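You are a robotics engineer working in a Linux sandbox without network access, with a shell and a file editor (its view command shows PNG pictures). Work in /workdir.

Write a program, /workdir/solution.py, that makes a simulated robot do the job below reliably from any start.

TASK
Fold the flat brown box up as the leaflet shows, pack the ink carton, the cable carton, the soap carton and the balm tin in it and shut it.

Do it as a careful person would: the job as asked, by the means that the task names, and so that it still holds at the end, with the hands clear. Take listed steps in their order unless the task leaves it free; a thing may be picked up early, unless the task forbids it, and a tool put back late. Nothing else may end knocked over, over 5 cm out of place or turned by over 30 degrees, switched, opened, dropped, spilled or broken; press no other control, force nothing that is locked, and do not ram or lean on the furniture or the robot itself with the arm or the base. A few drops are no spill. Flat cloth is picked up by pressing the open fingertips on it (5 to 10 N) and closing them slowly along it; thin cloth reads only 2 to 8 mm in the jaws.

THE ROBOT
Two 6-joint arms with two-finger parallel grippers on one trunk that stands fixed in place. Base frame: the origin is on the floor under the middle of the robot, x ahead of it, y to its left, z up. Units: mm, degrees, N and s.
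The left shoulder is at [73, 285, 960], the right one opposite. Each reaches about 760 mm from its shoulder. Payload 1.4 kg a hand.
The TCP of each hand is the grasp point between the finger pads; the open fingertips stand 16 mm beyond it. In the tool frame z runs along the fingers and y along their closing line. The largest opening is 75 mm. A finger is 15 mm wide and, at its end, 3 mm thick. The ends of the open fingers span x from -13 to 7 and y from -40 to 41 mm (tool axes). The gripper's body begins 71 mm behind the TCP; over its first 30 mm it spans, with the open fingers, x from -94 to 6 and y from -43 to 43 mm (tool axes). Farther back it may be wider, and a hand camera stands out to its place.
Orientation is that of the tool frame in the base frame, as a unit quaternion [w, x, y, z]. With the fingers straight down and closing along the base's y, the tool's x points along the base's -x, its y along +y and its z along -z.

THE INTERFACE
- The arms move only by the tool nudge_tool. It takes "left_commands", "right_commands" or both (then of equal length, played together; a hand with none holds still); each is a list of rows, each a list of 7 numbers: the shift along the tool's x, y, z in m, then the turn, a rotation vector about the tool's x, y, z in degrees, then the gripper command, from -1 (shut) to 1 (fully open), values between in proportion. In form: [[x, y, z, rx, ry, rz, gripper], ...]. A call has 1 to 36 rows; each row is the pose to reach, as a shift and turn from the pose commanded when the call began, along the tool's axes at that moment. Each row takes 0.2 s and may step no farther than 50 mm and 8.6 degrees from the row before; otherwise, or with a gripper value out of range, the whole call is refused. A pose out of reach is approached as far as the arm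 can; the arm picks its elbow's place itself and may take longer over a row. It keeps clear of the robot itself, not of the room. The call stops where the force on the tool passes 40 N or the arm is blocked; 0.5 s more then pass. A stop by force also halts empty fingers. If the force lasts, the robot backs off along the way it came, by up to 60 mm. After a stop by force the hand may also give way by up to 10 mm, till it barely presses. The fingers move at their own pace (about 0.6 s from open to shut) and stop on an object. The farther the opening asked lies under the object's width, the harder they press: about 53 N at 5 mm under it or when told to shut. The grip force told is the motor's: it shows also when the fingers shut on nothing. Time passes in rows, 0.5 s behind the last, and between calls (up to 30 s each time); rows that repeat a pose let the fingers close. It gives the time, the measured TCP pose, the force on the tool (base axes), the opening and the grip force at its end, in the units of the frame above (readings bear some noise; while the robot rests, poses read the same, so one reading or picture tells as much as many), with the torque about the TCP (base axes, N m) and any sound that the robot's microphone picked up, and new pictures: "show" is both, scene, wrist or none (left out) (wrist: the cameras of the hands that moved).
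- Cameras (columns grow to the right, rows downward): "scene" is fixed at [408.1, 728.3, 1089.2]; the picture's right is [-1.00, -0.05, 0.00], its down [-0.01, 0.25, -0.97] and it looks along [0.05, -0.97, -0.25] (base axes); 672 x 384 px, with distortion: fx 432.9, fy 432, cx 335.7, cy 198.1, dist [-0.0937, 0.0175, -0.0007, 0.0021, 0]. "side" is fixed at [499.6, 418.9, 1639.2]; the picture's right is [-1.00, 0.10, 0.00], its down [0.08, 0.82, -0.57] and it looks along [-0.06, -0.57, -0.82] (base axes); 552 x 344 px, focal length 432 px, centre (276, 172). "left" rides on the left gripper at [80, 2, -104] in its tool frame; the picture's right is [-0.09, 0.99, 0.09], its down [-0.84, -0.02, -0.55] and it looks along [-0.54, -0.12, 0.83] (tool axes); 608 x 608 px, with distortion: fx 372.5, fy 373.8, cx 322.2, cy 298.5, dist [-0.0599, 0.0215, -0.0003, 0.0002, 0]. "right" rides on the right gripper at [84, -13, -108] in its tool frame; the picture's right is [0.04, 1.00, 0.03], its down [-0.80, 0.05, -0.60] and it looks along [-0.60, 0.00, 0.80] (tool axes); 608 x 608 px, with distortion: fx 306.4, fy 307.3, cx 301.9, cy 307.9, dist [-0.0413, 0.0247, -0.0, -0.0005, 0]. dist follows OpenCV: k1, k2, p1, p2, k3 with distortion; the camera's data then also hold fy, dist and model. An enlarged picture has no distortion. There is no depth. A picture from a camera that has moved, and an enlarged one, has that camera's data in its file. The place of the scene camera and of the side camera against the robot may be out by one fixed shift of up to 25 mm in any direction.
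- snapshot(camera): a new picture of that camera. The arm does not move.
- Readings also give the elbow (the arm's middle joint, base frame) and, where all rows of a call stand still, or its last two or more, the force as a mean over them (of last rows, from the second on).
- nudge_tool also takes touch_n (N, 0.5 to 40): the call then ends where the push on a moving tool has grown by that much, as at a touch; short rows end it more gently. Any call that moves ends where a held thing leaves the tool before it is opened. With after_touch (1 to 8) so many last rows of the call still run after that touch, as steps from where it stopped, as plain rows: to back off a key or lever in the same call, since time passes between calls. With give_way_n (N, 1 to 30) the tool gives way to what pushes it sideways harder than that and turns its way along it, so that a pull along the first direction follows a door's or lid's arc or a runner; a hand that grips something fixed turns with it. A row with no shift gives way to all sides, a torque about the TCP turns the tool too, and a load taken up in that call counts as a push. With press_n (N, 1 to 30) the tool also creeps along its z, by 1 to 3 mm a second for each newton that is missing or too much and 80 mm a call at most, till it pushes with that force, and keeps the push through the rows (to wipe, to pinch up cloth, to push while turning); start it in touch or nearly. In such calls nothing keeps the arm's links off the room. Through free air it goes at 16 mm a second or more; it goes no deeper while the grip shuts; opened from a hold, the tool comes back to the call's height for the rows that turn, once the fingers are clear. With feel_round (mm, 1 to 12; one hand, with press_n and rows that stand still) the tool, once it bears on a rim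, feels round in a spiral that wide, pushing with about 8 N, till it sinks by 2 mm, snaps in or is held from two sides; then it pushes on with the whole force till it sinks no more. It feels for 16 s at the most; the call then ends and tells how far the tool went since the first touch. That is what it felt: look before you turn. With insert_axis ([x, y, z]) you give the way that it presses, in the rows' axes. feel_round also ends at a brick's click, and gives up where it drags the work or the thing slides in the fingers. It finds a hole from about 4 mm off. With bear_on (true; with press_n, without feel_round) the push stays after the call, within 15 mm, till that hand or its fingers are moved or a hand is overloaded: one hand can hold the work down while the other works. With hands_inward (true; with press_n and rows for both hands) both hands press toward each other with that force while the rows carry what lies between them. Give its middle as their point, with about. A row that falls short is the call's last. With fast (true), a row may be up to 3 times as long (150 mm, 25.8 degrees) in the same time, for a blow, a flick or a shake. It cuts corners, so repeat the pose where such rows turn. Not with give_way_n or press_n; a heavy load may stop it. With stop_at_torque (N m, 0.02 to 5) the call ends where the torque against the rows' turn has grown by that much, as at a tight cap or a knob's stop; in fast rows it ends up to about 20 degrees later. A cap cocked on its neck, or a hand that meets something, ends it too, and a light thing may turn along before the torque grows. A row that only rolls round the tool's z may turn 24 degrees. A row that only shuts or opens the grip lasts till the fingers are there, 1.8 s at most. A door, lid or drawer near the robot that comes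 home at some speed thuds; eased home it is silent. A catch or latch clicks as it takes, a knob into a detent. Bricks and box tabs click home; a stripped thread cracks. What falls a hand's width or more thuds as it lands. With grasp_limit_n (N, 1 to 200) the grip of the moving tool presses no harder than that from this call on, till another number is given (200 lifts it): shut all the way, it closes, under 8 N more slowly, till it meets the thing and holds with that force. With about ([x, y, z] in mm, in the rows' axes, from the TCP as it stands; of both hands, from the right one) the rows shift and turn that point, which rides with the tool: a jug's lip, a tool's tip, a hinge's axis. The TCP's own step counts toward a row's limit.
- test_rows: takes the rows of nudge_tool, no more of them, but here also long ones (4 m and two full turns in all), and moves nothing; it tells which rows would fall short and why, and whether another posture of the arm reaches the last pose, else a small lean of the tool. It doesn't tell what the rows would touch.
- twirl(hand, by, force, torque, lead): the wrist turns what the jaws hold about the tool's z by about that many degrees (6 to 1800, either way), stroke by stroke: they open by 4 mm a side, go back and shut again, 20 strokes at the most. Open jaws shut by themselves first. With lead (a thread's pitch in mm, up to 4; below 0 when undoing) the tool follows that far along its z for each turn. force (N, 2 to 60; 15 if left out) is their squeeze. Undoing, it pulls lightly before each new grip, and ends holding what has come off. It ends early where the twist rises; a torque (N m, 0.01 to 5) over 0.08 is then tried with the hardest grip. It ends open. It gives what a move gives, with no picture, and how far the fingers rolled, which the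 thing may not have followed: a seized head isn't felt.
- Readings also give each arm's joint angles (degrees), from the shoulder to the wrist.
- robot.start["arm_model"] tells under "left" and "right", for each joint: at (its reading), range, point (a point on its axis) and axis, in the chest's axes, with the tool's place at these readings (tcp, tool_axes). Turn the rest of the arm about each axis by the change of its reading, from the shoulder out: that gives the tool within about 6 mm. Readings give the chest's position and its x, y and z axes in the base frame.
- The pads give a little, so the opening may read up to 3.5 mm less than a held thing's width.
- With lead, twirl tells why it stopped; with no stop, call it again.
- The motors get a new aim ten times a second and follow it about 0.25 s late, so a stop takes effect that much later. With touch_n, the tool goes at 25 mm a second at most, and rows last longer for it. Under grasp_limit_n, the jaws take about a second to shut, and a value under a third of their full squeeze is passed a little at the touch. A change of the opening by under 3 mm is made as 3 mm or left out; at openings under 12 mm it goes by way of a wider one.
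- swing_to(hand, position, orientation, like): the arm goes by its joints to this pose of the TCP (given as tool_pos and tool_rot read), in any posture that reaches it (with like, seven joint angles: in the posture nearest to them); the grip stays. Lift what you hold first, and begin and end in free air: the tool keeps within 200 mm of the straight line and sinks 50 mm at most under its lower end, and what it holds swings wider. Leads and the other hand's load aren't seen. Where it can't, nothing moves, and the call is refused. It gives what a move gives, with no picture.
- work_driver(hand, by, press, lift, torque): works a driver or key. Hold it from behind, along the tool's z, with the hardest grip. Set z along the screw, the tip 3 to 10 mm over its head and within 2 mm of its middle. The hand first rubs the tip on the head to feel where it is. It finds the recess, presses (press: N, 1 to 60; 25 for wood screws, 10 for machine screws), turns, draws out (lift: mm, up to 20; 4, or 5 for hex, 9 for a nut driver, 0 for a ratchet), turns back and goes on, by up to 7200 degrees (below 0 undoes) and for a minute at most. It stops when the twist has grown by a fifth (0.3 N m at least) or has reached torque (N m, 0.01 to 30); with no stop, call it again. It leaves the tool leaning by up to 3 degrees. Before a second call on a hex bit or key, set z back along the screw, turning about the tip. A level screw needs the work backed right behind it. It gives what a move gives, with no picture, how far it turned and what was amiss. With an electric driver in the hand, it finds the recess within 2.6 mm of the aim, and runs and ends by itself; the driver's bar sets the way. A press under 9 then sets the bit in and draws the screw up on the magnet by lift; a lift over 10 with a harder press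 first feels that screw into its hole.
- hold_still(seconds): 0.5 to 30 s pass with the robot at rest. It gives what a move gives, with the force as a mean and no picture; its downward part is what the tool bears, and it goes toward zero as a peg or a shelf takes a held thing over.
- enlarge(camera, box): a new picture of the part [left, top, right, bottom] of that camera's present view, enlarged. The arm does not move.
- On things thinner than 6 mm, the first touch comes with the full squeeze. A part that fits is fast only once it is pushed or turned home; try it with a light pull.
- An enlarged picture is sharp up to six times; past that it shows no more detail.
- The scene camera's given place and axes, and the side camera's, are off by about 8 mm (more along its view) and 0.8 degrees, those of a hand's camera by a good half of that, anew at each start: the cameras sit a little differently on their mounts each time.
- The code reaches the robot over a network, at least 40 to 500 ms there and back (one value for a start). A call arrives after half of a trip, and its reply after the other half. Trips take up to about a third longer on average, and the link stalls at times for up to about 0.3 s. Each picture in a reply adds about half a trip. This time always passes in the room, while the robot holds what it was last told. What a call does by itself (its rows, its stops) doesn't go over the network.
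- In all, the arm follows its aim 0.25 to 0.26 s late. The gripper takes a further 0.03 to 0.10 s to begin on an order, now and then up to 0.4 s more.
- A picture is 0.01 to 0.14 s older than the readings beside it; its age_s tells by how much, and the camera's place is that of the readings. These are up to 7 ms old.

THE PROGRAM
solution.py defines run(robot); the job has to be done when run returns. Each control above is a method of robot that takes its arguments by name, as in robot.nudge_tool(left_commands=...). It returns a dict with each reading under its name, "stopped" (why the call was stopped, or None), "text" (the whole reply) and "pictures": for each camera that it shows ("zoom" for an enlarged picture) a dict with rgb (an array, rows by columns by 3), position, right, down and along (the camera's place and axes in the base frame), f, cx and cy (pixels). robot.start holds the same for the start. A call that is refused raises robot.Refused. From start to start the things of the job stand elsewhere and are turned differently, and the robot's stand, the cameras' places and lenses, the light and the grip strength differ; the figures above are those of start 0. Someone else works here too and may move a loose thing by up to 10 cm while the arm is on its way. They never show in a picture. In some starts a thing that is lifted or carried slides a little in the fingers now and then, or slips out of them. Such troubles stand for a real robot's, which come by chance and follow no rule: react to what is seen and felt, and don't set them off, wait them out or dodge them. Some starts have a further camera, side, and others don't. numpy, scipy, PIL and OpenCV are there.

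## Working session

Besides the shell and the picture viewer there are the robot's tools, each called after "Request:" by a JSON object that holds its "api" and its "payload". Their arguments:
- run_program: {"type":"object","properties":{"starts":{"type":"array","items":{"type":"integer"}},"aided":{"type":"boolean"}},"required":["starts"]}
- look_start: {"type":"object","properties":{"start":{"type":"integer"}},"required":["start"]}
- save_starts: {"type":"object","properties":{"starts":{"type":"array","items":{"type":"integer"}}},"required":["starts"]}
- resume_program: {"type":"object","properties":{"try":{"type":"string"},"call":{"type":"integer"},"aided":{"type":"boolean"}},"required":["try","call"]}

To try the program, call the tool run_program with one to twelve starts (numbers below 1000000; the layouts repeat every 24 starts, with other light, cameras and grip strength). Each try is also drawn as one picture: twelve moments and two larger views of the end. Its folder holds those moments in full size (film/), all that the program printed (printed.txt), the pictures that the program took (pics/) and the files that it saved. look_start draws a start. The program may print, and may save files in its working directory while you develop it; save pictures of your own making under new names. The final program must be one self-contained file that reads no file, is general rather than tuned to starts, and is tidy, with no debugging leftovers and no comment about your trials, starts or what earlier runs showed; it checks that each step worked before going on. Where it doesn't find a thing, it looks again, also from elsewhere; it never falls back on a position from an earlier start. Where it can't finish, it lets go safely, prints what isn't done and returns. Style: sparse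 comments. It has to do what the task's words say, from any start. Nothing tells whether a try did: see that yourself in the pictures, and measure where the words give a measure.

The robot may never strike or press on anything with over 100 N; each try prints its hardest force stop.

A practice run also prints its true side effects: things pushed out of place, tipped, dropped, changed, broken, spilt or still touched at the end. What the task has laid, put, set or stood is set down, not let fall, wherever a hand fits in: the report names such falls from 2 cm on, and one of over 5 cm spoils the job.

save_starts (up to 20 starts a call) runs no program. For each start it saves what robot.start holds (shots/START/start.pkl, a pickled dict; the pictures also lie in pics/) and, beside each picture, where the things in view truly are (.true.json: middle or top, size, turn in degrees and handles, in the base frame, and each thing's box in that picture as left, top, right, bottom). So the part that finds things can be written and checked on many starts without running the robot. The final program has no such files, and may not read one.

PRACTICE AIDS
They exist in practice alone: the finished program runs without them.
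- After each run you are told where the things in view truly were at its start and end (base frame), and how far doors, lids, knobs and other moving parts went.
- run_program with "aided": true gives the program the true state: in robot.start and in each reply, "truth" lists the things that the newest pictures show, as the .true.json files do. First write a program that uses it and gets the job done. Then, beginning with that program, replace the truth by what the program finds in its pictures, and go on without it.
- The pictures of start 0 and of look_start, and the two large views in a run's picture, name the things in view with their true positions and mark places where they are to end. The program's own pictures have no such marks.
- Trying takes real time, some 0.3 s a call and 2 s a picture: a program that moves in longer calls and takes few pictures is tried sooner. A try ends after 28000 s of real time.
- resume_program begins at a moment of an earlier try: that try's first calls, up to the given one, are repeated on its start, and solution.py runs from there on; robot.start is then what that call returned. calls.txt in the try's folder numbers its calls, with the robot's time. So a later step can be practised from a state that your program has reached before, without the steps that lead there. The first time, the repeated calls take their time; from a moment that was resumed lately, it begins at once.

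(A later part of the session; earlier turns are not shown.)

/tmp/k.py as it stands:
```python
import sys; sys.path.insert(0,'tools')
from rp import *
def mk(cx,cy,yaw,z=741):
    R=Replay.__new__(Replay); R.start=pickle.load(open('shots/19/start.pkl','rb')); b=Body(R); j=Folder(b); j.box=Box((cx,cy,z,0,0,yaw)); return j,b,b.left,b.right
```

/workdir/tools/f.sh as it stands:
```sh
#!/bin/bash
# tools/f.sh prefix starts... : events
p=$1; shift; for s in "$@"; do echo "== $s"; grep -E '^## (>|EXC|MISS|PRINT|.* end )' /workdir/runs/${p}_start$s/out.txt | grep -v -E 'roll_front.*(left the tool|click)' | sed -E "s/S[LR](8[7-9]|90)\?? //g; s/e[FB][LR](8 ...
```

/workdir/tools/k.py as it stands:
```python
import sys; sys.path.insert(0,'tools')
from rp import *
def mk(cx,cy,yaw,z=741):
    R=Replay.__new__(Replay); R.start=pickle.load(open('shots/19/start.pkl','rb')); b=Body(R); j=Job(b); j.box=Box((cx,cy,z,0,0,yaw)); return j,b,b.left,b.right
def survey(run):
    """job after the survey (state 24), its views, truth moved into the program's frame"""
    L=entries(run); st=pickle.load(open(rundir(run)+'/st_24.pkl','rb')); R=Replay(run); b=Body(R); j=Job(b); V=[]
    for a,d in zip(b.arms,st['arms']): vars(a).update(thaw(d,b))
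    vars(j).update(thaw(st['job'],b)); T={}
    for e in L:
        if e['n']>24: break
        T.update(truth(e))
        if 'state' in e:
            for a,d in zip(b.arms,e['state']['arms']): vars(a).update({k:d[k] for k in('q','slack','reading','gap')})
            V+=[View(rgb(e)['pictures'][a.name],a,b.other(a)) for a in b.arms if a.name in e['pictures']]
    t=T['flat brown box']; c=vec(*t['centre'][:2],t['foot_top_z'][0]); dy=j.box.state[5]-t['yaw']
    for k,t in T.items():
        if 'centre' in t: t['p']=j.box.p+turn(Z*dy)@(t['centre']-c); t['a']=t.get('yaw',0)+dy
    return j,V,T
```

Request:
{"api": "run_program", "payload": {"starts": [6,13,14,17,24,26,27,29], "aided": true}}

```text
start 6: the program ran to its end; ended at 1014 s after 380 calls; force stops 0; side effects: none; picture: runs/065_start6/film.png
truly, at the start (base frame, mm): flat brown box middle [452.0, 73.0, 733.0], turned -99.0 degrees; ink carton middle [366.0, 351.0, 740.0], turned -75.0 degrees; flat brown box inside top [454.0, 73.0, 734.0], turned -99.0 degrees; cable carton middle [500.0, 330.0, 740.0], turned -91.0 degrees; soap carton middle [640.0, -132.0, 740.0], turned -160.0 degrees; balm tin middle [346.0, -127.0, 740.0], turned -175.0 degrees; flat brown box left front ear middle [380.0, 208.0, 733.0], turned to -0.0 degrees (shut 90.0, open 0.0); flat brown box right front ear middle [342.0, -32.0, 733.0], turned to -0.0 degrees (shut 90.0, open 0.0); flat brown box left side middle [472.0, 193.0, 733.0], turned to 0.0 degrees (shut 90.0, open 0.0); flat brown box wall top middle [334.0, 92.0, 733.0], turned to -0.0 degrees (shut 90.0, open 0.0); flat brown box inner wall middle [306.0, 97.0, 733.0], turned to -0.0 degrees (shut 90.0, open 0.0); flat brown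 box front wall middle [362.0, 88.0, 733.0], turned to -0.0 degrees (shut 90.0, open 0.0); flat brown box right side middle [433.0, -47.0, 733.0], turned to 0.0 degrees (shut 90.0, open 0.0); flat brown box left back ear middle [562.0, 179.0, 733.0], turned to 0.0 degrees (shut 90.0, open 0.0); flat brown box right back ear middle [523.0, -61.0, 733.0], turned to 0.0 degrees (shut 90.0, open 0.0); flat brown box back wall middle [543.0, 58.0, 733.0], turned to -0.0 degrees (shut 90.0, open 0.0)
truly, at the end (base frame, mm): flat brown box middle [375.0, 21.0, 733.0], turned -88.0 degrees; ink carton middle [383.0, 62.0, 743.0], turned -89.0 degrees; flat brown box inside top [377.0, 21.0, 734.0], turned -88.0 degrees; cable carton middle [382.0, -15.0, 743.0], turned -89.0 degrees; soap carton middle [386.0, 57.0, 762.0], turned -90.0 degrees; balm tin middle [388.0, -19.0, 761.0], turned 134.0 degrees; flat brown box left side middle [372.0, 117.0, 758.0], turned to 89.5 degrees (shut 90.0, open 0.0); flat brown box left lid wing middle [377.0, 111.0, 763.0], turned to 95.6 degrees (shut 90.0, open 0.0); flat brown box left front ear middle [310.0, 86.0, 758.0], turned to 89.6 degrees (shut 90.0, open 0.0); hub cover middle [512.0, 441.0, 744.0], turned 106.0 degrees; flat brown box right side middle [379.0, -76.0, 758.0], turned to 89.7 degrees (shut 90.0, open 0.0); flat brown box right lid wing middle [383.0, -72.0, 762.0], turned to 87.9 degrees (shut 90.0, open 0.0); flat brown box right front ear middle [314.0, -49.0, 758.0], turned to 89.6 degrees (shut 90.0, open 0.0); flat brown box left back ear middle [437.0, 91.0, 758.0], turned to 89.4 degrees (shut 90.0, open 0.0); flat brown box wall top middle [312.0, 19.0, 783.0], turned to 90.3 degrees (shut 90.0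, open 0.0); flat brown box front wall middle [309.0, 19.0, 758.0], turned to 89.4 degrees (shut 90.0, open 0.0)
truly, parts that move: flat brown box left front ear turns from 90 (shut) to 0 (open) degrees: -0 at the start, -70.6 to 147 on the way, 89.6 at the end; flat brown box right front ear turns from 90 (shut) to 0 (open) degrees: -0 at the start, -71.8 to 148 on the way, 89.6 at the end; flat brown box left side turns from 90 (shut) to 0 (open) degrees: 0 at the start, 0 to 158.6 on the way, 89.5 at the end; flat brown box wall top turns from 90 (shut) to 0 (open) degrees: -0 at the start, -0 to 98 on the way, 90.3 at the end; flat brown box inner wall turns from 90 (shut) to 0 (open) degrees: -0 at the start, -0 to 107.9 on the way, 88.9 at the end; flat brown box front wall turns from 90 (shut) to 0 (open) degrees: -0 at the start, -0 to 90.5 on the way, 89.4 at the end; flat brown box right side turns from 90 (shut) to 0 (open) degrees: 0 at the start, 0 to 158.9 on the way, 89.7 at the end; flat brown box left back ear turns from 90 (shut) to 0 (open) degrees: 0 at the start, -70.6 to 146.6 on the way, 89.4 at the end

start 13: the program ran to its end; ended at 972 s after 414 calls; force stops 0; side effects: none; picture: runs/065_start13/film.png
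truly, at the start (base frame, mm): flat brown box middle [456.0, -62.0, 745.0], turned -116.0 degrees; ink carton middle [322.0, 160.0, 752.0], turned 77.0 degrees; flat brown box inside top [458.0, -62.0, 746.0], turned -116.0 degrees; cable carton middle [583.0, 139.0, 752.0], turned -25.0 degrees; soap carton middle [495.0, -277.0, 753.0], turned -93.0 degrees; balm tin middle [405.0, -294.0, 752.0], turned -54.0 degrees; flat brown box right side middle [402.0, -171.0, 745.0], turned to 0.0 degrees (shut 90.0, open 0.0); flat brown box right front ear middle [319.0, -130.0, 745.0], turned to -0.0 degrees (shut 90.0, open 0.0); flat brown box right back ear middle [484.0, -211.0, 745.0], turned to 0.0 degrees (shut 90.0, open 0.0); flat brown box front wall middle [374.0, -21.0, 745.0], turned to -0.0 degrees (shut 90.0, open 0.0); flat brown box inner wall middle [323.0, 4.0, 745.0], turned to -0.0 degrees (shut 90.0, open 0.0); flat brown box wall top middle [348.0, -9.0, 745.0], turned to -0.0 degrees (shut 90.0, open 0.0); flat brown box back wall middle [538.0, -102.0, 745.0], turned to -0.0 degrees (shut 90.0, open 0.0); flat brown box left front ear middle [427.0, 88.0, 745.0], turned to -0.0 degrees (shut 90.0, open 0.0); flat brown box right lid wing middle [570.0, -241.0, 745.0], turned to 0.0 degrees (shut 90.0, open 0.0); flat brown box lid middle [616.0, -140.0, 745.0], turned to -0.0 degrees (shut 90.0, open 0.0)
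truly, at the end (base frame, mm): flat brown box middle [378.0, -7.0, 745.0], turned -88.0 degrees; ink carton middle [386.0, -44.0, 755.0], turned 92.0 degrees; flat brown box inside top [380.0, -7.0, 746.0], turned -88.0 degrees; cable carton middle [382.0, 31.0, 755.0], turned -88.0 degrees; soap carton middle [392.0, -48.0, 774.0], turned -88.0 degrees; flat brown box right side middle [382.0, -104.0, 770.0], turned to 89.2 degrees (shut 90.0, open 0.0); flat brown box right lid wing middle [386.0, -100.0, 778.0], turned to 87.8 degrees (shut 90.0, open 0.0); flat brown box right front ear middle [317.0, -77.0, 770.0], turned to 89.6 degrees (shut 90.0, open 0.0); flat brown box left side middle [374.0, 90.0, 770.0], turned to 89.2 degrees (shut 90.0, open 0.0); flat brown box left lid wing middle [379.0, 82.0, 778.0], turned to 99.1 degrees (shut 90.0, open 0.0); flat brown box left front ear middle [312.0, 58.0, 770.0], turned to 89.6 degrees (shut 90.0, open 0.0); hub cover middle [552.0, 266.0, 756.0], turned 132.0 degrees; flat brown box right back ear middle [444.0, -73.0, 770.0], turned to 89.4 degrees (shut 90.0, open 0.0); flat brown box left back ear middle [439.0, 64.0, 770.0], turned to 89.4 degrees (shut 90.0, open 0.0); flat brown box wall top middle [315.0, -10.0, 795.0], turned to 87.7 degrees (shut 90.0, open 0.0); flat brown box lid flap middle [323.0, -9.0, 777.0], turned to 88.2 degrees (shut 90.0, open 0.0)
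truly, parts that move: flat brown box right side turns from 90 (shut) to 0 (open) degrees: 0 at the start, 0 to 158.6 on the way, 89.2 at the end; flat brown box right front ear turns from 90 (shut) to 0 (open) degrees: -0 at the start, -70.7 to 150.2 on the way, 89.6 at the end; flat brown box right back ear turns from 90 (shut) to 0 (open) degrees: 0 at the start, -70.6 to 151.7 on the way, 89.4 at the end; flat brown box front wall turns from 90 (shut) to 0 (open) degrees: -0 at the start, -0 to 90.6 on the way, 89.4 at the end; flat brown box inner wall turns from 90 (shut) to 0 (open) degrees: -0 at the start, -0 to 110.3 on the way, 91.5 at the end; flat brown box wall top turns from 90 (shut) to 0 (open) degrees: -0 at the start, -0 to 98.1 on the way, 87.7 at the end; flat brown box back wall turns from 90 (shut) to 0 (open) degrees: -0 at the start, -0.9 to 90.3 on the way, 87.4 at the end; flat brown box left front ear turns from 90 (shut) to 0 (open) degrees: -0 at the start, -70.1 to 152.1 on the way, 89.6 at the end

start 14: the program ran to its end; ended at 940 s after 370 calls; force stops 0; side effects: none; picture: runs/065_start14/film.png
truly, at the start (base frame, mm): flat brown box middle [374.0, 135.0, 735.0], turned -90.0 degrees; ink carton middle [638.0, 364.0, 742.0], turned -4.0 degrees; flat brown box inside top [376.0, 135.0, 737.0], turned -90.0 degrees; cable carton middle [405.0, 354.0, 742.0], turned 104.0 degrees; soap carton middle [527.0, -69.0, 744.0], turned -110.0 degrees; balm tin middle [405.0, -89.0, 743.0], turned -1.0 degrees; flat brown box left side middle [375.0, 256.0, 735.0], turned to 0.0 degrees (shut 90.0, open 0.0); flat brown box left front ear middle [282.0, 256.0, 735.0], turned to -0.0 degrees (shut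 90.0, open 0.0); flat brown box left back ear middle [466.0, 256.0, 735.0], turned to 0.0 degrees (shut 90.0, open 0.0); hub cover middle [503.0, 448.0, 746.0], turned 146.0 degrees; flat brown box front wall middle [283.0, 135.0, 735.0], turned to -0.0 degrees (shut 90.0, open 0.0); flat brown box back wall middle [466.0, 135.0, 735.0], turned to -0.0 degrees (shut 90.0, open 0.0); flat brown box left lid wing middle [556.0, 245.0, 735.0], turned to 0.0 degrees (shut 90.0, open 0.0); flat brown box wall top middle [254.0, 135.0, 735.0], turned to -0.0 degrees (shut 90.0, open 0.0); flat brown box inner wall middle [226.0, 135.0, 735.0], turned to -0.0 degrees (shut 90.0, open 0.0); flat brown box lid middle [553.0, 134.0, 735.0], turned to -0.0 degrees (shut 90.0, open 0.0)
truly, at the end (base frame, mm): flat brown box middle [379.0, 22.0, 735.0], turned -89.0 degrees; ink carton middle [386.0, 58.0, 745.0], turned -88.0 degrees; flat brown box inside top [380.0, 22.0, 737.0], turned -89.0 degrees; cable carton middle [389.0, -14.0, 745.0], turned 91.0 degrees; soap carton middle [390.0, 59.0, 763.0], turned -88.0 degrees; balm tin middle [391.0, -15.0, 762.0], turned 21.0 degrees; flat brown box left side middle [376.0, 119.0, 761.0], turned to 89.3 degrees (shut 90.0, open 0.0); flat brown box left lid wing middle [380.0, 111.0, 769.0], turned to 98.3 degrees (shut 90.0, open 0.0); flat brown box left front ear middle [314.0, 88.0, 761.0], turned to 89.6 degrees (shut 90.0, open 0.0); hub cover middle [503.0, 448.0, 746.0], turned 146.0 degrees; flat brown box right side middle [381.0, -75.0, 761.0], turned to 89.4 degrees (shut 90.0, open 0.0); flat brown box right lid wing middle [384.0, -70.0, 769.0], turned to 87.9 degrees (shut 90.0, open 0.0); flat brown box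 right front ear middle [317.0, -47.0, 761.0], turned to 89.6 degrees (shut 90.0, open 0.0); flat brown box left back ear middle [441.0, 92.0, 761.0], turned to 89.4 degrees (shut 90.0, open 0.0); flat brown box wall top middle [315.0, 21.0, 786.0], turned to 89.5 degrees (shut 90.0, open 0.0); flat brown box lid flap middle [323.0, 21.0, 768.0], turned to 88.5 degrees (shut 90.0, open 0.0)
truly, parts that move: flat brown box left side turns from 90 (shut) to 0 (open) degrees: 0 at the start, 0 to 158.4 on the way, 89.3 at the end; flat brown box left front ear turns from 90 (shut) to 0 (open) degrees: -0 at the start, -70.1 to 149.4 on the way, 89.6 at the end; flat brown box left back ear turns from 90 (shut) to 0 (open) degrees: 0 at the start, -70 to 147 on the way, 89.4 at the end; flat brown box front wall turns from 90 (shut) to 0 (open) degrees: -0 at the start, -0 to 90.5 on the way, 89.4 at the end; flat brown box back wall turns from 90 (shut) to 0 (open) degrees: -0 at the start, -0.9 to 90.5 on the way, 87.3 at the end; flat brown box left lid wing turns from 90 (shut) to 0 (open) degrees: 0 at the start, 0 to 167 on the way, 98.3 at the end; flat brown box wall top turns from 90 (shut) to 0 (open) degrees: -0 at the start, -0 to 98.3 on the way, 89.5 at the end; flat brown box inner wall turns from 90 (shut) to 0 (open) degrees: -0 at the start, -0 to 109 on the way, 89.6 at the end

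start 17: the program ran to its end; ended at 916 s after 393 calls; force stops 0; side effects: none; picture: runs/065_start17/film.png
truly, at the start (base frame, mm): flat brown box middle [435.0, 22.0, 750.0], turned -70.0 degrees; ink carton middle [602.0, -121.0, 758.0], turned 66.0 degrees; flat brown box inside top [436.0, 23.0, 752.0], turned -70.0 degrees; cable carton middle [353.0, 266.0, 758.0], turned 174.0 degrees; soap carton middle [376.0, -192.0, 758.0], turned -109.0 degrees; balm tin middle [445.0, 296.0, 758.0], turned -83.0 degrees; flat brown box left front ear middle [307.0, 105.0, 750.0], turned to -0.0 degrees (shut 90.0, open 0.0); flat brown box inner wall middle [296.0, -28.0, 750.0], turned to -0.0 degrees (shut 90.0, open 0.0); flat brown box wall top middle [322.0, -19.0, 750.0], turned to -0.0 degrees (shut 90.0, open 0.0); flat brown box front wall middle [349.0, -9.0, 750.0], turned to -0.0 degrees (shut 90.0, open 0.0); flat brown box left side middle [393.0, 137.0, 750.0], turned to 0.0 degrees (shut 90.0, open 0.0); flat brown box right front ear middle [389.0, -123.0, 750.0], turned to -0.0 degrees (shut 90.0, open 0.0); flat brown box right side middle [476.0, -92.0, 750.0], turned to 0.0 degrees (shut 90.0, open 0.0); flat brown box left back ear middle [479.0, 168.0, 750.0], turned to 0.0 degrees (shut 90.0, open 0.0); flat brown box back wall middle [521.0, 54.0, 750.0], turned to -0.0 degrees (shut 90.0, open 0.0); flat brown box right back ear middle [562.0, -61.0, 750.0], turned to 0.0 degrees (shut 90.0, open 0.0)
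truly, at the end (base frame, mm): flat brown box middle [363.0, 14.0, 750.0], turned -89.0 degrees; ink carton middle [372.0, -28.0, 761.0], turned 90.0 degrees; flat brown box inside top [365.0, 14.0, 752.0], turned -89.0 degrees; cable carton middle [366.0, 55.0, 761.0], turned 90.0 degrees; soap carton middle [374.0, -26.0, 779.0], turned -90.0 degrees; balm tin middle [372.0, 54.0, 780.0], turned -81.0 degrees; flat brown box left side middle [362.0, 111.0, 776.0], turned to 89.5 degrees (shut 90.0, open 0.0); flat brown box left lid wing middle [367.0, 103.0, 781.0], turned to 98.3 degrees (shut 90.0, open 0.0); flat brown box left front ear middle [299.0, 81.0, 776.0], turned to 89.6 degrees (shut 90.0, open 0.0); flat brown box right side middle [364.0, -83.0, 776.0], turned to 89.4 degrees (shut 90.0, open 0.0); flat brown box right lid wing middle [369.0, -79.0, 781.0], turned to 87.9 degrees (shut 90.0, open 0.0); flat brown box right front ear middle [300.0, -54.0, 776.0], turned to 89.6 degrees (shut 90.0, open 0.0); flat brown box left back ear middle [426.0, 83.0, 776.0], turned to 89.4 degrees (shut 90.0, open 0.0); flat brown box wall top middle [300.0, 13.0, 801.0], turned to 88.0 degrees (shut 90.0, open 0.0); flat brown box front wall middle [296.0, 13.0, 776.0], turned to 89.4 degrees (shut 90.0, open 0.0); flat brown box lid flap middle [308.0, 13.0, 778.0], turned to 86.3 degrees (shut 90.0, open 0.0)
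truly, parts that move: flat brown box left front ear turns from 90 (shut) to 0 (open) degrees: -0 at the start, -73.5 to 145.6 on the way, 89.6 at the end; flat brown box inner wall turns from 90 (shut) to 0 (open) degrees: -0 at the start, -0 to 110 on the way, 91.2 at the end; flat brown box wall top turns from 90 (shut) to 0 (open) degrees: -0 at the start, -0 to 98.1 on the way, 88 at the end; flat brown box front wall turns from 90 (shut) to 0 (open) degrees: -0 at the start, -0 to 90.5 on the way, 89.4 at the end; flat brown box left side turns from 90 (shut) to 0 (open) degrees: 0 at the start, 0 to 159.5 on the way, 89.5 at the end; flat brown box right front ear turns from 90 (shut) to 0 (open) degrees: -0 at the start, -72.7 to 150.3 on the way, 89.6 at the end; flat brown box right side turns from 90 (shut) to 0 (open) degrees: 0 at the start, 0 to 159.2 on the way, 89.4 at the end; flat brown box left back ear turns from 90 (shut) to 0 (open) degrees: 0 at the start, -73.5 to 145.2 on the way, 89.4 at the end

start 24: the program ran to its end; ended at 1067 s after 446 calls; force stops 0; side effects: none; picture: runs/065_start24/film.png
truly, at the start (base frame, mm): flat brown box middle [513.0, -147.0, 742.0], turned 78.0 degrees; ink carton middle [355.0, 115.0, 749.0], turned 169.0 degrees; flat brown box inside top [511.0, -147.0, 744.0], turned 78.0 degrees; cable carton middle [472.0, 96.0, 749.0], turned 160.0 degrees; soap carton middle [449.0, -369.0, 750.0], turned 72.0 degrees; balm tin middle [535.0, -343.0, 750.0], turned -176.0 degrees; flat brown box left lid wing middle [312.0, -216.0, 742.0], turned to 0.0 degrees (shut 90.0, open 0.0); flat brown box left back ear middle [397.0, -246.0, 742.0], turned to -0.0 degrees (shut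 90.0, open 0.0); flat brown box lid middle [339.0, -109.0, 742.0], turned to 0.1 degrees (shut 90.0, open 0.0); flat brown box lid flap middle [259.0, -91.0, 742.0], turned to -0.0 degrees (shut 90.0, open 0.0); flat brown box back wall middle [423.0, -128.0, 742.0], turned to -0.1 degrees (shut 90.0, open 0.0); flat brown box left side middle [486.0, -266.0, 742.0], turned to -0.0 degrees (shut 90.0, open 0.0); flat brown box right lid wing middle [360.0, 0.0, 742.0], turned to 0.0 degrees (shut 90.0, open 0.0); flat brown box left front ear middle [577.0, -286.0, 742.0], turned to -0.0 degrees (shut 90.0, open 0.0); flat brown box right back ear middle [450.0, -9.0, 742.0], turned to -0.0 degrees (shut 90.0, open 0.0); flat brown box front wall middle [602.0, -167.0, 742.0], turned to -0.1 degrees (shut 90.0, open 0.0)
truly, at the end (base frame, mm): flat brown box middle [367.0, -4.0, 742.0], turned -87.0 degrees; ink carton middle [376.0, -38.0, 752.0], turned -88.0 degrees; flat brown box inside top [369.0, -4.0, 744.0], turned -87.0 degrees; cable carton middle [374.0, 38.0, 752.0], turned -87.0 degrees; soap carton middle [378.0, -42.0, 770.0], turned 92.0 degrees; balm tin middle [376.0, 33.0, 769.0], turned -150.0 degrees; flat brown box right side middle [373.0, -101.0, 767.0], turned to 89.5 degrees (shut 90.0, open 0.0); flat brown box right lid wing middle [377.0, -97.0, 772.0], turned to 87.9 degrees (shut 90.0, open 0.0); flat brown box right front ear middle [308.0, -75.0, 767.0], turned to 89.6 degrees (shut 90.0, open 0.0); flat brown box left side middle [362.0, 92.0, 767.0], turned to 89.5 degrees (shut 90.0, open 0.0); flat brown box left lid wing middle [367.0, 85.0, 772.0], turned to 98.5 degrees (shut 90.0, open 0.0); flat brown box left front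 ear middle [300.0, 59.0, 767.0], turned to 89.6 degrees (shut 90.0, open 0.0); flat brown box right back ear middle [434.0, -70.0, 767.0], turned to 89.4 degrees (shut 90.0, open 0.0); flat brown box wall top middle [304.0, -8.0, 792.0], turned to 88.1 degrees (shut 90.0, open 0.0); flat brown box left back ear middle [427.0, 68.0, 767.0], turned to 89.4 degrees (shut 90.0, open 0.0); flat brown box front wall middle [301.0, -8.0, 767.0], turned to 89.4 degrees (shut 90.0, open 0.0)
truly, parts that move: flat brown box left lid wing turns from 90 (shut) to 0 (open) degrees: 0 at the start, 0 to 164 on the way, 98.5 at the end; flat brown box left back ear turns from 90 (shut) to 0 (open) degrees: -0 at the start, -72.3 to 149.6 on the way, 89.4 at the end; flat brown box lid turns from 90 (shut) to 0 (open) degrees: 0.1 at the start, -0.1 to 93.7 on the way, 93.7 at the end; flat brown box lid flap turns from 90 (shut) to 0 (open) degrees: -0 at the start, -0 to 109 on the way, 86 at the end; flat brown box back wall turns from 90 (shut) to 0 (open) degrees: -0.1 at the start, -1 to 90.5 on the way, 87.5 at the end; flat brown box left side turns from 90 (shut) to 0 (open) degrees: -0 at the start, -0 to 159.1 on the way, 89.5 at the end; flat brown box right lid wing turns from 90 (shut) to 0 (open) degrees: 0 at the start, 0 to 172 on the way, 87.9 at the end; flat brown box left front ear turns from 90 (shut) to 0 (open) degrees: -0 at the start, -72.3 to 153.5 on the way, 89.6 at the end

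start 26: the program ran to its end; ended at 1016 s after 355 calls; force stops 0; side effects: none; picture: runs/065_start26/film.png
truly, at the start (base frame, mm): flat brown box middle [474.0, -48.0, 746.0], turned -90.0 degrees; ink carton middle [371.0, -267.0, 753.0], turned 23.0 degrees; flat brown box inside top [476.0, -48.0, 747.0], turned -90.0 degrees; cable carton middle [565.0, 179.0, 753.0], turned 54.0 degrees; soap carton middle [465.0, 219.0, 753.0], turned -168.0 degrees; balm tin middle [464.0, -268.0, 753.0], turned -96.0 degrees; flat brown box right front ear middle [381.0, -169.0, 746.0], turned to -0.0 degrees (shut 90.0, open 0.0); wheel tyre middle [617.0, 609.0, 756.0], turned -55.0 degrees; flat brown box left front ear middle [382.0, 74.0, 746.0], turned to -0.0 degrees (shut 90.0, open 0.0); hub cover middle [642.0, 298.0, 756.0], turned 77.0 degrees
truly, at the end (base frame, mm): flat brown box middle [380.0, 1.0, 746.0], turned -87.0 degrees; ink carton middle [386.0, -38.0, 756.0], turned 92.0 degrees; flat brown box inside top [381.0, 1.0, 747.0], turned -87.0 degrees; cable carton middle [392.0, 44.0, 756.0], turned 91.0 degrees; soap carton middle [389.0, -33.0, 774.0], turned -87.0 degrees; balm tin middle [389.0, 38.0, 774.0], turned -99.0 degrees; flat brown box right side middle [384.0, -96.0, 771.0], turned to 89.5 degrees (shut 90.0, open 0.0); flat brown box right lid wing middle [388.0, -91.0, 777.0], turned to 87.9 degrees (shut 90.0, open 0.0); flat brown box left side middle [375.0, 98.0, 771.0], turned to 89.3 degrees (shut 90.0, open 0.0); flat brown box left lid wing middle [380.0, 91.0, 777.0], turned to 96.4 degrees (shut 90.0, open 0.0); flat brown box right front ear middle [319.0, -69.0, 771.0], turned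 to 89.6 degrees (shut 90.0, open 0.0); flat brown box left front ear middle [313.0, 66.0, 771.0], turned to 89.6 degrees (shut 90.0, open 0.0); flat brown box left back ear middle [440.0, 73.0, 771.0], turned to 89.4 degrees (shut 90.0, open 0.0); flat brown box right back ear middle [446.0, -65.0, 771.0], turned to 89.4 degrees (shut 90.0, open 0.0); flat brown box wall top middle [316.0, -2.0, 796.0], turned to 89.9 degrees (shut 90.0, open 0.0); flat brown box lid flap middle [324.0, -1.0, 774.0], turned to 86.9 degrees (shut 90.0, open 0.0)
truly, parts that move: flat brown box right front ear turns from 90 (shut) to 0 (open) degrees: -0 at the start, -69.3 to 148.6 on the way, 89.6 at the end; flat brown box left front ear turns from 90 (shut) to 0 (open) degrees: -0 at the start, -68.7 to 146 on the way, 89.6 at the end; flat brown box right side turns from 90 (shut) to 0 (open) degrees: 0 at the start, 0 to 158.1 on the way, 89.5 at the end; flat brown box right back ear turns from 90 (shut) to 0 (open) degrees: 0 at the start, -69.2 to 153.3 on the way, 89.4 at the end; flat brown box left side turns from 90 (shut) to 0 (open) degrees: 0 at the start, 0 to 158 on the way, 89.3 at the end; flat brown box front wall turns from 90 (shut) to 0 (open) degrees: -0 at the start, -0 to 90.6 on the way, 89.4 at the end; flat brown box wall top turns from 90 (shut) to 0 (open) degrees: -0 at the start, -0 to 98.2 on the way, 89.9 at the end; flat brown box inner wall turns from 90 (shut) to 0 (open) degrees: -0 at the start, -0 to 109.6 on the way, 89.3 at the end

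start 27: the program ran to its end; ended at 1068 s after 413 calls; force stops 0; side effects: none; picture: runs/065_start27/film.png
truly, at the start (base frame, mm): flat brown box middle [428.0, 166.0, 740.0], turned -70.0 degrees; ink carton middle [312.0, 352.0, 747.0], turned 75.0 degrees; flat brown box inside top [429.0, 167.0, 741.0], turned -70.0 degrees; cable carton middle [536.0, 362.0, 749.0], turned -78.0 degrees; soap carton middle [400.0, -81.0, 747.0], turned -45.0 degrees; balm tin middle [511.0, -34.0, 747.0], turned -42.0 degrees; flat brown box left side middle [386.0, 281.0, 740.0], turned to -0.0 degrees (shut 90.0, open 0.0); flat brown box left front ear middle [300.0, 249.0, 740.0], turned to -0.0 degrees (shut 90.0, open 0.0); flat brown box left back ear middle [472.0, 312.0, 740.0], turned to 0.0 degrees (shut 90.0, open 0.0); flat brown box front wall middle [342.0, 135.0, 740.0], turned to -0.0 degrees (shut 90.0, open 0.0); flat brown box wall top middle [315.0, 125.0, 740.0], turned to 0.0 degrees (shut 90.0, open 0.0); flat brown box inner wall middle [289.0, 116.0, 740.0], turned to 0.0 degrees (shut 90.0, open 0.0); flat brown box back wall middle [514.0, 197.0, 740.0], turned to -0.0 degrees (shut 90.0, open 0.0); flat brown box left lid wing middle [561.0, 332.0, 740.0], turned to -0.0 degrees (shut 90.0, open 0.0); flat brown box lid middle [595.0, 227.0, 740.0], turned to 0.0 degrees (shut 90.0, open 0.0); flat brown box right side middle [469.0, 52.0, 740.0], turned to 0.0 degrees (shut 90.0, open 0.0)
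truly, at the end (base frame, mm): flat brown box middle [362.0, 24.0, 740.0], turned -90.0 degrees; ink carton middle [368.0, -12.0, 750.0], turned 91.0 degrees; flat brown box inside top [363.0, 24.0, 741.0], turned -90.0 degrees; cable carton middle [368.0, 66.0, 750.0], turned -90.0 degrees; soap carton middle [370.0, -11.0, 768.0], turned 89.0 degrees; balm tin middle [371.0, 65.0, 768.0], turned -19.0 degrees; flat brown box left side middle [361.0, 121.0, 765.0], turned to 89.5 degrees (shut 90.0, open 0.0); flat brown box left lid wing middle [366.0, 117.0, 770.0], turned to 87.9 degrees (shut 90.0, open 0.0); flat brown box left front ear middle [298.0, 91.0, 765.0], turned to 89.6 degrees (shut 90.0, open 0.0); flat brown box right side middle [362.0, -73.0, 765.0], turned to 89.5 degrees (shut 90.0, open 0.0); flat brown box right lid wing middle [367.0, -69.0, 770.0], turned to 87.9 degrees (shut 90.0, open 0.0); flat brown box right front ear middle [299.0, -44.0, 765.0], turned to 89.6 degrees (shut 90.0, open 0.0); flat brown box left back ear middle [425.0, 93.0, 765.0], turned to 89.4 degrees (shut 90.0, open 0.0); flat brown box wall top middle [298.0, 23.0, 790.0], turned to 88.9 degrees (shut 90.0, open 0.0); flat brown box front wall middle [295.0, 23.0, 765.0], turned to 89.4 degrees (shut 90.0, open 0.0); flat brown box inner wall middle [302.0, 23.0, 765.0], turned to 90.3 degrees (shut 90.0, open 0.0)
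truly, parts that move: flat brown box left side turns from 90 (shut) to 0 (open) degrees: -0 at the start, -0 to 159.4 on the way, 89.5 at the end; flat brown box left front ear turns from 90 (shut) to 0 (open) degrees: -0 at the start, -73.2 to 149.8 on the way, 89.6 at the end; flat brown box left back ear turns from 90 (shut) to 0 (open) degrees: 0 at the start, -73.2 to 148.5 on the way, 89.4 at the end; flat brown box front wall turns from 90 (shut) to 0 (open) degrees: -0 at the start, -0 to 90.5 on the way, 89.4 at the end; flat brown box wall top turns from 90 (shut) to 0 (open) degrees: 0 at the start, 0 to 97.9 on the way, 88.9 at the end; flat brown box inner wall turns from 90 (shut) to 0 (open) degrees: 0 at the start, 0 to 109.7 on the way, 90.3 at the end; flat brown box back wall turns from 90 (shut) to 0 (open) degrees: -0 at the start, -0.9 to 90.5 on the way, 87.5 at the end; flat brown box left lid wing turns from 90 (shut) to 0 (open) degrees: -0 at the start, -0 to 166.2 on the way, 87.9 at the end

start 29: the program ran to its end; ended at 948 s after 370 calls; force stops 0; side effects: none; picture: runs/065_start29/film.png
truly, at the start (base frame, mm): flat brown box middle [379.0, -51.0, 746.0], turned -128.0 degrees; ink carton middle [263.0, 143.0, 753.0], turned 43.0 degrees; flat brown box inside top [381.0, -52.0, 747.0], turned -128.0 degrees; cable carton middle [367.0, 119.0, 756.0], turned 63.0 degrees; soap carton middle [306.0, -299.0, 753.0], turned -161.0 degrees; balm tin middle [418.0, -337.0, 753.0], turned -82.0 degrees; flat brown box inner wall middle [262.0, 40.0, 746.0], turned to -0.0 degrees (shut 90.0, open 0.0); flat brown box wall top middle [284.0, 23.0, 746.0], turned to -0.0 degrees (shut 90.0, open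 0.0); flat brown box front wall middle [307.0, 5.0, 746.0], turned to -0.0 degrees (shut 90.0, open 0.0); flat brown box left front ear middle [380.0, 102.0, 746.0], turned to -0.0 degrees (shut 90.0, open 0.0); flat brown box right front ear middle [232.0, -91.0, 746.0], turned to -0.0 degrees (shut 90.0, open 0.0); flat brown box right back ear middle [378.0, -203.0, 746.0], turned to 0.0 degrees (shut 90.0, open 0.0); flat brown box right side middle [305.0, -147.0, 746.0], turned to 0.0 degrees (shut 90.0, open 0.0); flat brown box left side middle [454.0, 46.0, 746.0], turned to -0.0 degrees (shut 90.0, open 0.0); flat brown box right lid wing middle [455.0, -249.0, 746.0], turned to 0.0 degrees (shut 90.0, open 0.0); flat brown box back wall middle [452.0, -107.0, 746.0], turned to -0.0 degrees (shut 90.0, open 0.0)
truly, at the end (base frame, mm): flat brown box middle [374.0, -4.0, 746.0], turned -89.0 degrees; ink carton middle [385.0, -38.0, 756.0], turned 91.0 degrees; flat brown box inside top [376.0, -4.0, 747.0], turned -89.0 degrees; cable carton middle [387.0, 38.0, 756.0], turned 90.0 degrees; soap carton middle [386.0, -41.0, 774.0], turned -89.0 degrees; balm tin middle [387.0, 34.0, 774.0], turned -74.0 degrees; flat brown box right side middle [375.0, -100.0, 771.0], turned to 89.3 degrees (shut 90.0, open 0.0); flat brown box right lid wing middle [379.0, -96.0, 777.0], turned to 87.9 degrees (shut 90.0, open 0.0); flat brown box right front ear middle [312.0, -72.0, 771.0], turned to 89.6 degrees (shut 90.0, open 0.0); flat brown box left side middle [373.0, 93.0, 771.0], turned to 89.3 degrees (shut 90.0, open 0.0); flat brown box left lid wing middle [377.0, 86.0, 777.0], turned to 98.7 degrees (shut 90.0, open 0.0); flat brown box left front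 ear middle [310.0, 63.0, 771.0], turned to 89.6 degrees (shut 90.0, open 0.0); flat brown box right back ear middle [438.0, -72.0, 771.0], turned to 89.4 degrees (shut 90.0, open 0.0); flat brown box wall top middle [311.0, -4.0, 796.0], turned to 89.1 degrees (shut 90.0, open 0.0); flat brown box left back ear middle [437.0, 66.0, 771.0], turned to 89.4 degrees (shut 90.0, open 0.0); hub cover middle [588.0, 264.0, 757.0], turned 77.0 degrees
truly, parts that move: flat brown box inner wall turns from 90 (shut) to 0 (open) degrees: -0 at the start, -0 to 106.7 on the way, 90.1 at the end; flat brown box wall top turns from 90 (shut) to 0 (open) degrees: -0 at the start, -0 to 96.3 on the way, 89.1 at the end; flat brown box front wall turns from 90 (shut) to 0 (open) degrees: -0 at the start, -0 to 90.5 on the way, 89.4 at the end; flat brown box left front ear turns from 90 (shut) to 0 (open) degrees: -0 at the start, -69 to 148.5 on the way, 89.6 at the end; flat brown box right front ear turns from 90 (shut) to 0 (open) degrees: -0 at the start, -70.5 to 149.7 on the way, 89.6 at the end; flat brown box right back ear turns from 90 (shut) to 0 (open) degrees: 0 at the start, -70.5 to 149.2 on the way, 89.4 at the end; flat brown box right side turns from 90 (shut) to 0 (open) degrees: 0 at the start, 0 to 158.5 on the way, 89.3 at the end; flat brown box left side turns from 90 (shut) to 0 (open) degrees: -0 at the start, -0 to 158.1 on the way, 89.3 at the end
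```

```bash
cd /workdir; python tools/hemerr.py 065; tools/f.sh 065 6 13 14 17 24 26 27 29; cat > tools/end.sh <<'E'
#!/bin/bash
grep -E "^[0-9]+ .*(${2:-hem|fold_flap|lower_lid|shut|twist|_wing|clamp})" /workdir/runs/$1/out.txt | sed -E 's/S[LR][0-9]+ //g; s/e[FB][LR][0-9]+ //g; s/ [FTI](8[6-9]|9[0-2])//g; s/^([0-9]+) [a-z_]+\//\1 /' | tail -${N:-50} | cut -c1-160
E
chmod +x tools/end.sh; tools/end.sh 065_start27
```

```text
065_start13 r w68 front 24 tip 39 rear -19 x141 y180 B64+25 ->172 | l w69 front 23 tip 40 rear -21 x-127 y180 B63+26 ->165
065_start14 r w68 front 22 tip 39 rear -22 x138 y181 B61+28 ->172 | l w69 front 26 tip 40 rear -18 x-129 y181 B60+28 ->167
065_start17 r w68 front 20 tip 39 rear -23 x137 y178 B69+20 ->172 | l w69 front 24 tip 40 rear -20 x-129 y179 B68+22 ->164
065_start24 r w68 front 19 tip 39 rear -25 x135 y179 B72+18 ->172 | l w69 front 24 tip 40 rear -19 x-130 y179 B71+18 ->164
065_start26 r w69 front 21 tip 40 rear -23 x136 y182 B62+27 ->172 | l w69 front 26 tip 40 rear -18 x-130 y181 B63+27 ->165
065_start27 r w68 front 21 tip 39 rear -23 x139 y182 B62+28 ->172 | l w69 front 22 tip 40 rear -22 x-129 y181 B62+27 ->166
065_start29 r w68 front 20 tip 39 rear -22 x137 y181 B65+25 ->172 | l w68 front 21 tip 40 rear -23 x-132 y180 B65+24 ->165
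065_start6 r w68 front 18 tip 39 rear -25 x137 y178 B73+16 ->172 | l w69 front 26 tip 40 rear -18 x-133 y179 B73+16 ->162
== 6
> 356 close_lid/lower_lid (left hand): left the tool
> 361 close_lid/lower_lid (left hand): left the tool
380 1014s end | 375,21,733,-88,0 F89 T90 I89? B88? L94? fl86? wL96 wR88
== 13
MISS 203 Missed('the jaws did not get the card')
> 366 fold_wing/hem (right hand): left the tool
414 972s end | 378,-7,745,-88,0 F89? T88 I92? B87? L91? fl88? wL99 wR88
== 14
370 940s end | 379,22,735,-89,0 F89? T90 I90? B87? L91? fl88 wL98 wR88
== 17
393 916s end | 363,14,750,-89,0 F89 T88 I91? B88? L93? fl86 wL98 wR88
== 24
> 356 shift/carry (right hand): left the tool
446 1067s end | 367,-4,742,-87,0 F89 T88 I91? B88? L94? fl86? wL98 wR88
== 26
355 1016s end | 380,1,746,-87,0 F89? T90 I89? B88? L93? fl87 wL96 wR88
== 27
> 291 shift/carry (left hand): left the tool
413 1068s end | 362,24,740,-90,0 F89 T89 I90 B88? L94? fl86? wL88 wR88
== 29
370 948s end | 374,-4,746,-89,0 F89? T89 I90? B88? L93? fl87 wL99 wR88
197 twist_ear R 74,66,70 d 3,2,0 f -1,0,-2 g25 | 403,21,740,-89,0 eBR81
200 twist_ear R 75,30,29 d -5,8,-1 f 1,-1,1 g3 | 404,22,740,-88,0 eBR150
201 twist_ear R 50,67,29 d -2,4,-1 f 1,-1,2 g2 | 404,21,740,-88,0 eBR90
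202 twist_ear R 52,63,69 d 0,0,-1 f 0,0,0 g24 | 404,21,740,-88,0 eBR88
356 hold L -56,-66,28 d -1,-3,-2 f -2,0,5 g9 | 358,22,740,-90,0 B42
358 stand_lid R 118,93,123 d -1,9,3 f 2,-2,2 g9 | 357,22,740,-90,0 L18 wR2
360 let_go L -56,-67,28 d -1,-3,-2 f -1,0,2 g41 | 358,23,740,-90,0 L28 wR4
362 hop L -154,71,111 d 1,-2,-1 f -2,0,2 g73 | 358,23,740,-90,0 B62 L28 wR4
363 clamp_lid L -77,85,110 d -1,0,-2 f 1,0,-1 g10 | 355,21,740,-88,0 B62 L28 wR6
365 turn_wing R 75,67,124 d -3,4,4 f 2,2,-5 g2 | 359,26,740,-90,0 B60 L31 wR121
366 turn_wing R 100,62,124 d -2,2,4 f -1,3,-5 g2 | 357,23,740,-90,0 B60 L30 wR68
367 leave_wing R 117,22,156 d -1,1,1 f -2,5,-7 g25 | 357,23,740,-90,0 B62 L28 wR68
368 hem R 136,83,111 d 1,0,-1 f 0,0,0 g44 | 357,23,740,-90,0 B62 L28 wR68
369 hem L -76,86,112 d 0,0,0 f 2,0,-2 g2 R 67,80,113 d 1,-1,1 f -1,0,-1 g17 | 358,24,741,-90,0 B63 L26 wR148
370 hem R 67,83,113 d 1,1,1 f -2,0,-1 g5 | 357,26,740,-90,0 B63 L27 wR172
371 slip_to_wing L -118,83,122 d 0,0,2 f 1,0,-2 g13 | 356,27,740,-91,0 B63 L26 wR172
373 turn_wing L -81,67,121 d -3,4,1 f 3,-5,6 g2 | 356,26,740,-91,0 B61 L30 wL123 wR172
374 turn_wing L -103,61,122 d -1,1,2 f 1,2,-4 g2 | 354,28,740,-91,0 B61 L29 wL70 wR172
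375 leave_wing L -118,21,156 d 0,-1,0 f 2,6,-7 g25 | 354,29,740,-91,0 B62 L28 wL69 wR172
376 hem L -135,83,110 d 0,-1,-2 f 1,0,0 g44 | 354,29,740,-91,0 B62 L27 wL69 wR172
377 hem L -66,81,113 d 0,-1,1 f 0,0,-1 g18 R 66,83,113 d 0,0,1 f -1,0,-1 g5 | 359,29,740,-92,0 B65 L24 wL156 wR172
378 hem L -67,84,113 d -1,1,1 f 1,0,-1 g11 | 358,29,740,-91,0 B65 L24 wL166 wR172
379 leave_hem R 150,70,109 d 0,-1,-3 f 1,0,2 g75 | 358,29,740,-91,0 B65 L23 wL166 wR104
380 hop R 80,13,156 d 1,0,-3 f 0,-2,3 g50 | 358,29,740,-91,0 B66 L22 wL166 wR104
381 take_wing R 85,60,121 d -3,1,1 f 0,1,-1 g8 | 358,29,740,-91,0 B66 L22 wL166 wR96
383 turn_wing R 90,59,121 d -2,0,1 f 0,1,-1 g2 | 356,26,740,-91,0 B66 L22 wL166 wR88
384 leave_wing R 94,16,155 d 1,0,0 f 0,-3,4 g25 | 356,26,740,-91,0 B66 L22 wL166 wR88
385 fold_flap L -66,84,113 d 0,2,1 f 0,0,1 g11 | 356,26,740,-91,0 B66 L22 wL166 wR88
386 hop R 61,76,223 d 1,-2,-3 f 1,-1,6 g61 | 356,26,740,-91,0 B66 L22 wL166 wR88
387 fold_flap R 44,87,183 d -1,4,0 f 0,-1,1 g8 | 357,26,740,-92,0 B66 L23 fl2 wL165 wR88
389 twist L -65,125,97 d 1,1,0 f 0,-1,0 g12 R 47,138,150 d 2,1,-2 f 0,-1,0 g2 | 359,24,740,-90,0 B43 L23 fl103 wL164 wR88
390 twist L -67,81,112 d -1,-1,1 f 1,0,-1 g12 R 45,75,179 d 0,0,2 f 0,3,-3 g2 | 360,23,740,-90,0 B69 L20 fl58 wL163 wR88
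391 fold_flap R 60,38,201 d -1,-1,0 f -1,6,-4 g30 | 360,23,740,-90,0 B68 L20 fl57 wL164 wR88
392 lower_lid R 116,8,209 d 1,-1,0 f 0,0,1 g51 | 360,23,740,-90,0 B68 L20 fl57 wL164 wR88
393 lower_lid L -66,55,112 d 0,-2,1 f 2,1,-2 g12 | 360,23,740,-90,0 B80 L23 fl57 wL164 wR88
394 lower_lid L -67,31,103 d -1,-3,0 f 6,4,-4 g12 | 360,23,740,-90,0 B90 L29 fl57 wL164 wR88
395 lower_lid L -67,17,91 d -1,-2,0 f 1,1,-1 g12 | 359,24,740,-89,0 B90 L45 fl57 wL164
396 lower_lid R -5,-19,168 d -1,2,-1 f 0,0,0 g51 | 360,24,740,-89,0 B90 L45 fl57 wL164 wR88
397 lower_lid R -3,-24,120 d 2,1,-2 f 0,0,-2 g51 | 360,24,740,-89,0 B90 L48 fl67 wL163 wR88
398 lower_lid L -139,13,82 d 1,2,1 f -5,-3,3 g58 | 361,24,740,-90,0 L48 fl67 wL87 wR88
399 shut L -137,101,90 d -1,0,0 f 1,0,-2 g0 R -1,-33,102 d 3,1,-1 f 0,1,-2 g51 | 361,24,740,-90,0 L58 fl66 wL88 wR88
400 shut L 4,76,41 d 0,1,1 f -1,0,1 g0 | 361,24,740,-90,0 B90 L58 fl66 wR88
401 shut L 2,69,40 d -2,-7,0 f -1,-3,2 g0 R 0,-27,92 d 5,4,-1 f 0,4,-1 g38 | 361,24,740,-89,0 B90 L64 fl105 wR88
402 shut L 2,68,39 d -1,-7,0 f -1,-4,3 g0 R 0,-26,92 d 5,5,-1 f 0,4,-2 g38 | 361,24,740,-89,0 B90 L64 fl108 wR88
403 shut R 0,-31,82 d 5,3,-1 f -2,7,-6 g38 | 361,24,740,-89,0 B90 L70 fl107 wR88
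404 shut R 1,-36,69 d 5,2,-3 f 2,1,4 g38 | 361,24,740,-89,0 B90 L77 fl104
405 shut L 4,76,41 d 1,0,1 f 1,0,-1 g0 R -3,-37,76 d 1,7,-1 f 0,-1,0 g51 | 362,24,740,-90,0 B86 L80 fl93 wR88
406 shut R -2,-43,55 d 2,4,-3 f 1,-1,1 g51 | 362,24,740,-90,0 B88 L93 fl86
407 shut L 3,94,39 d 0,-1,0 f 0,0,1 g0 R -2,-43,55 d 2,3,-3 f 1,-1,2 g51 | 362,24,740,-90,0 B88 L94 fl86
408 shut R -3,-46,78 d 2,0,0 f -1,0,-1 g51 | 362,24,740,-90,0 B88 L94 fl86
```

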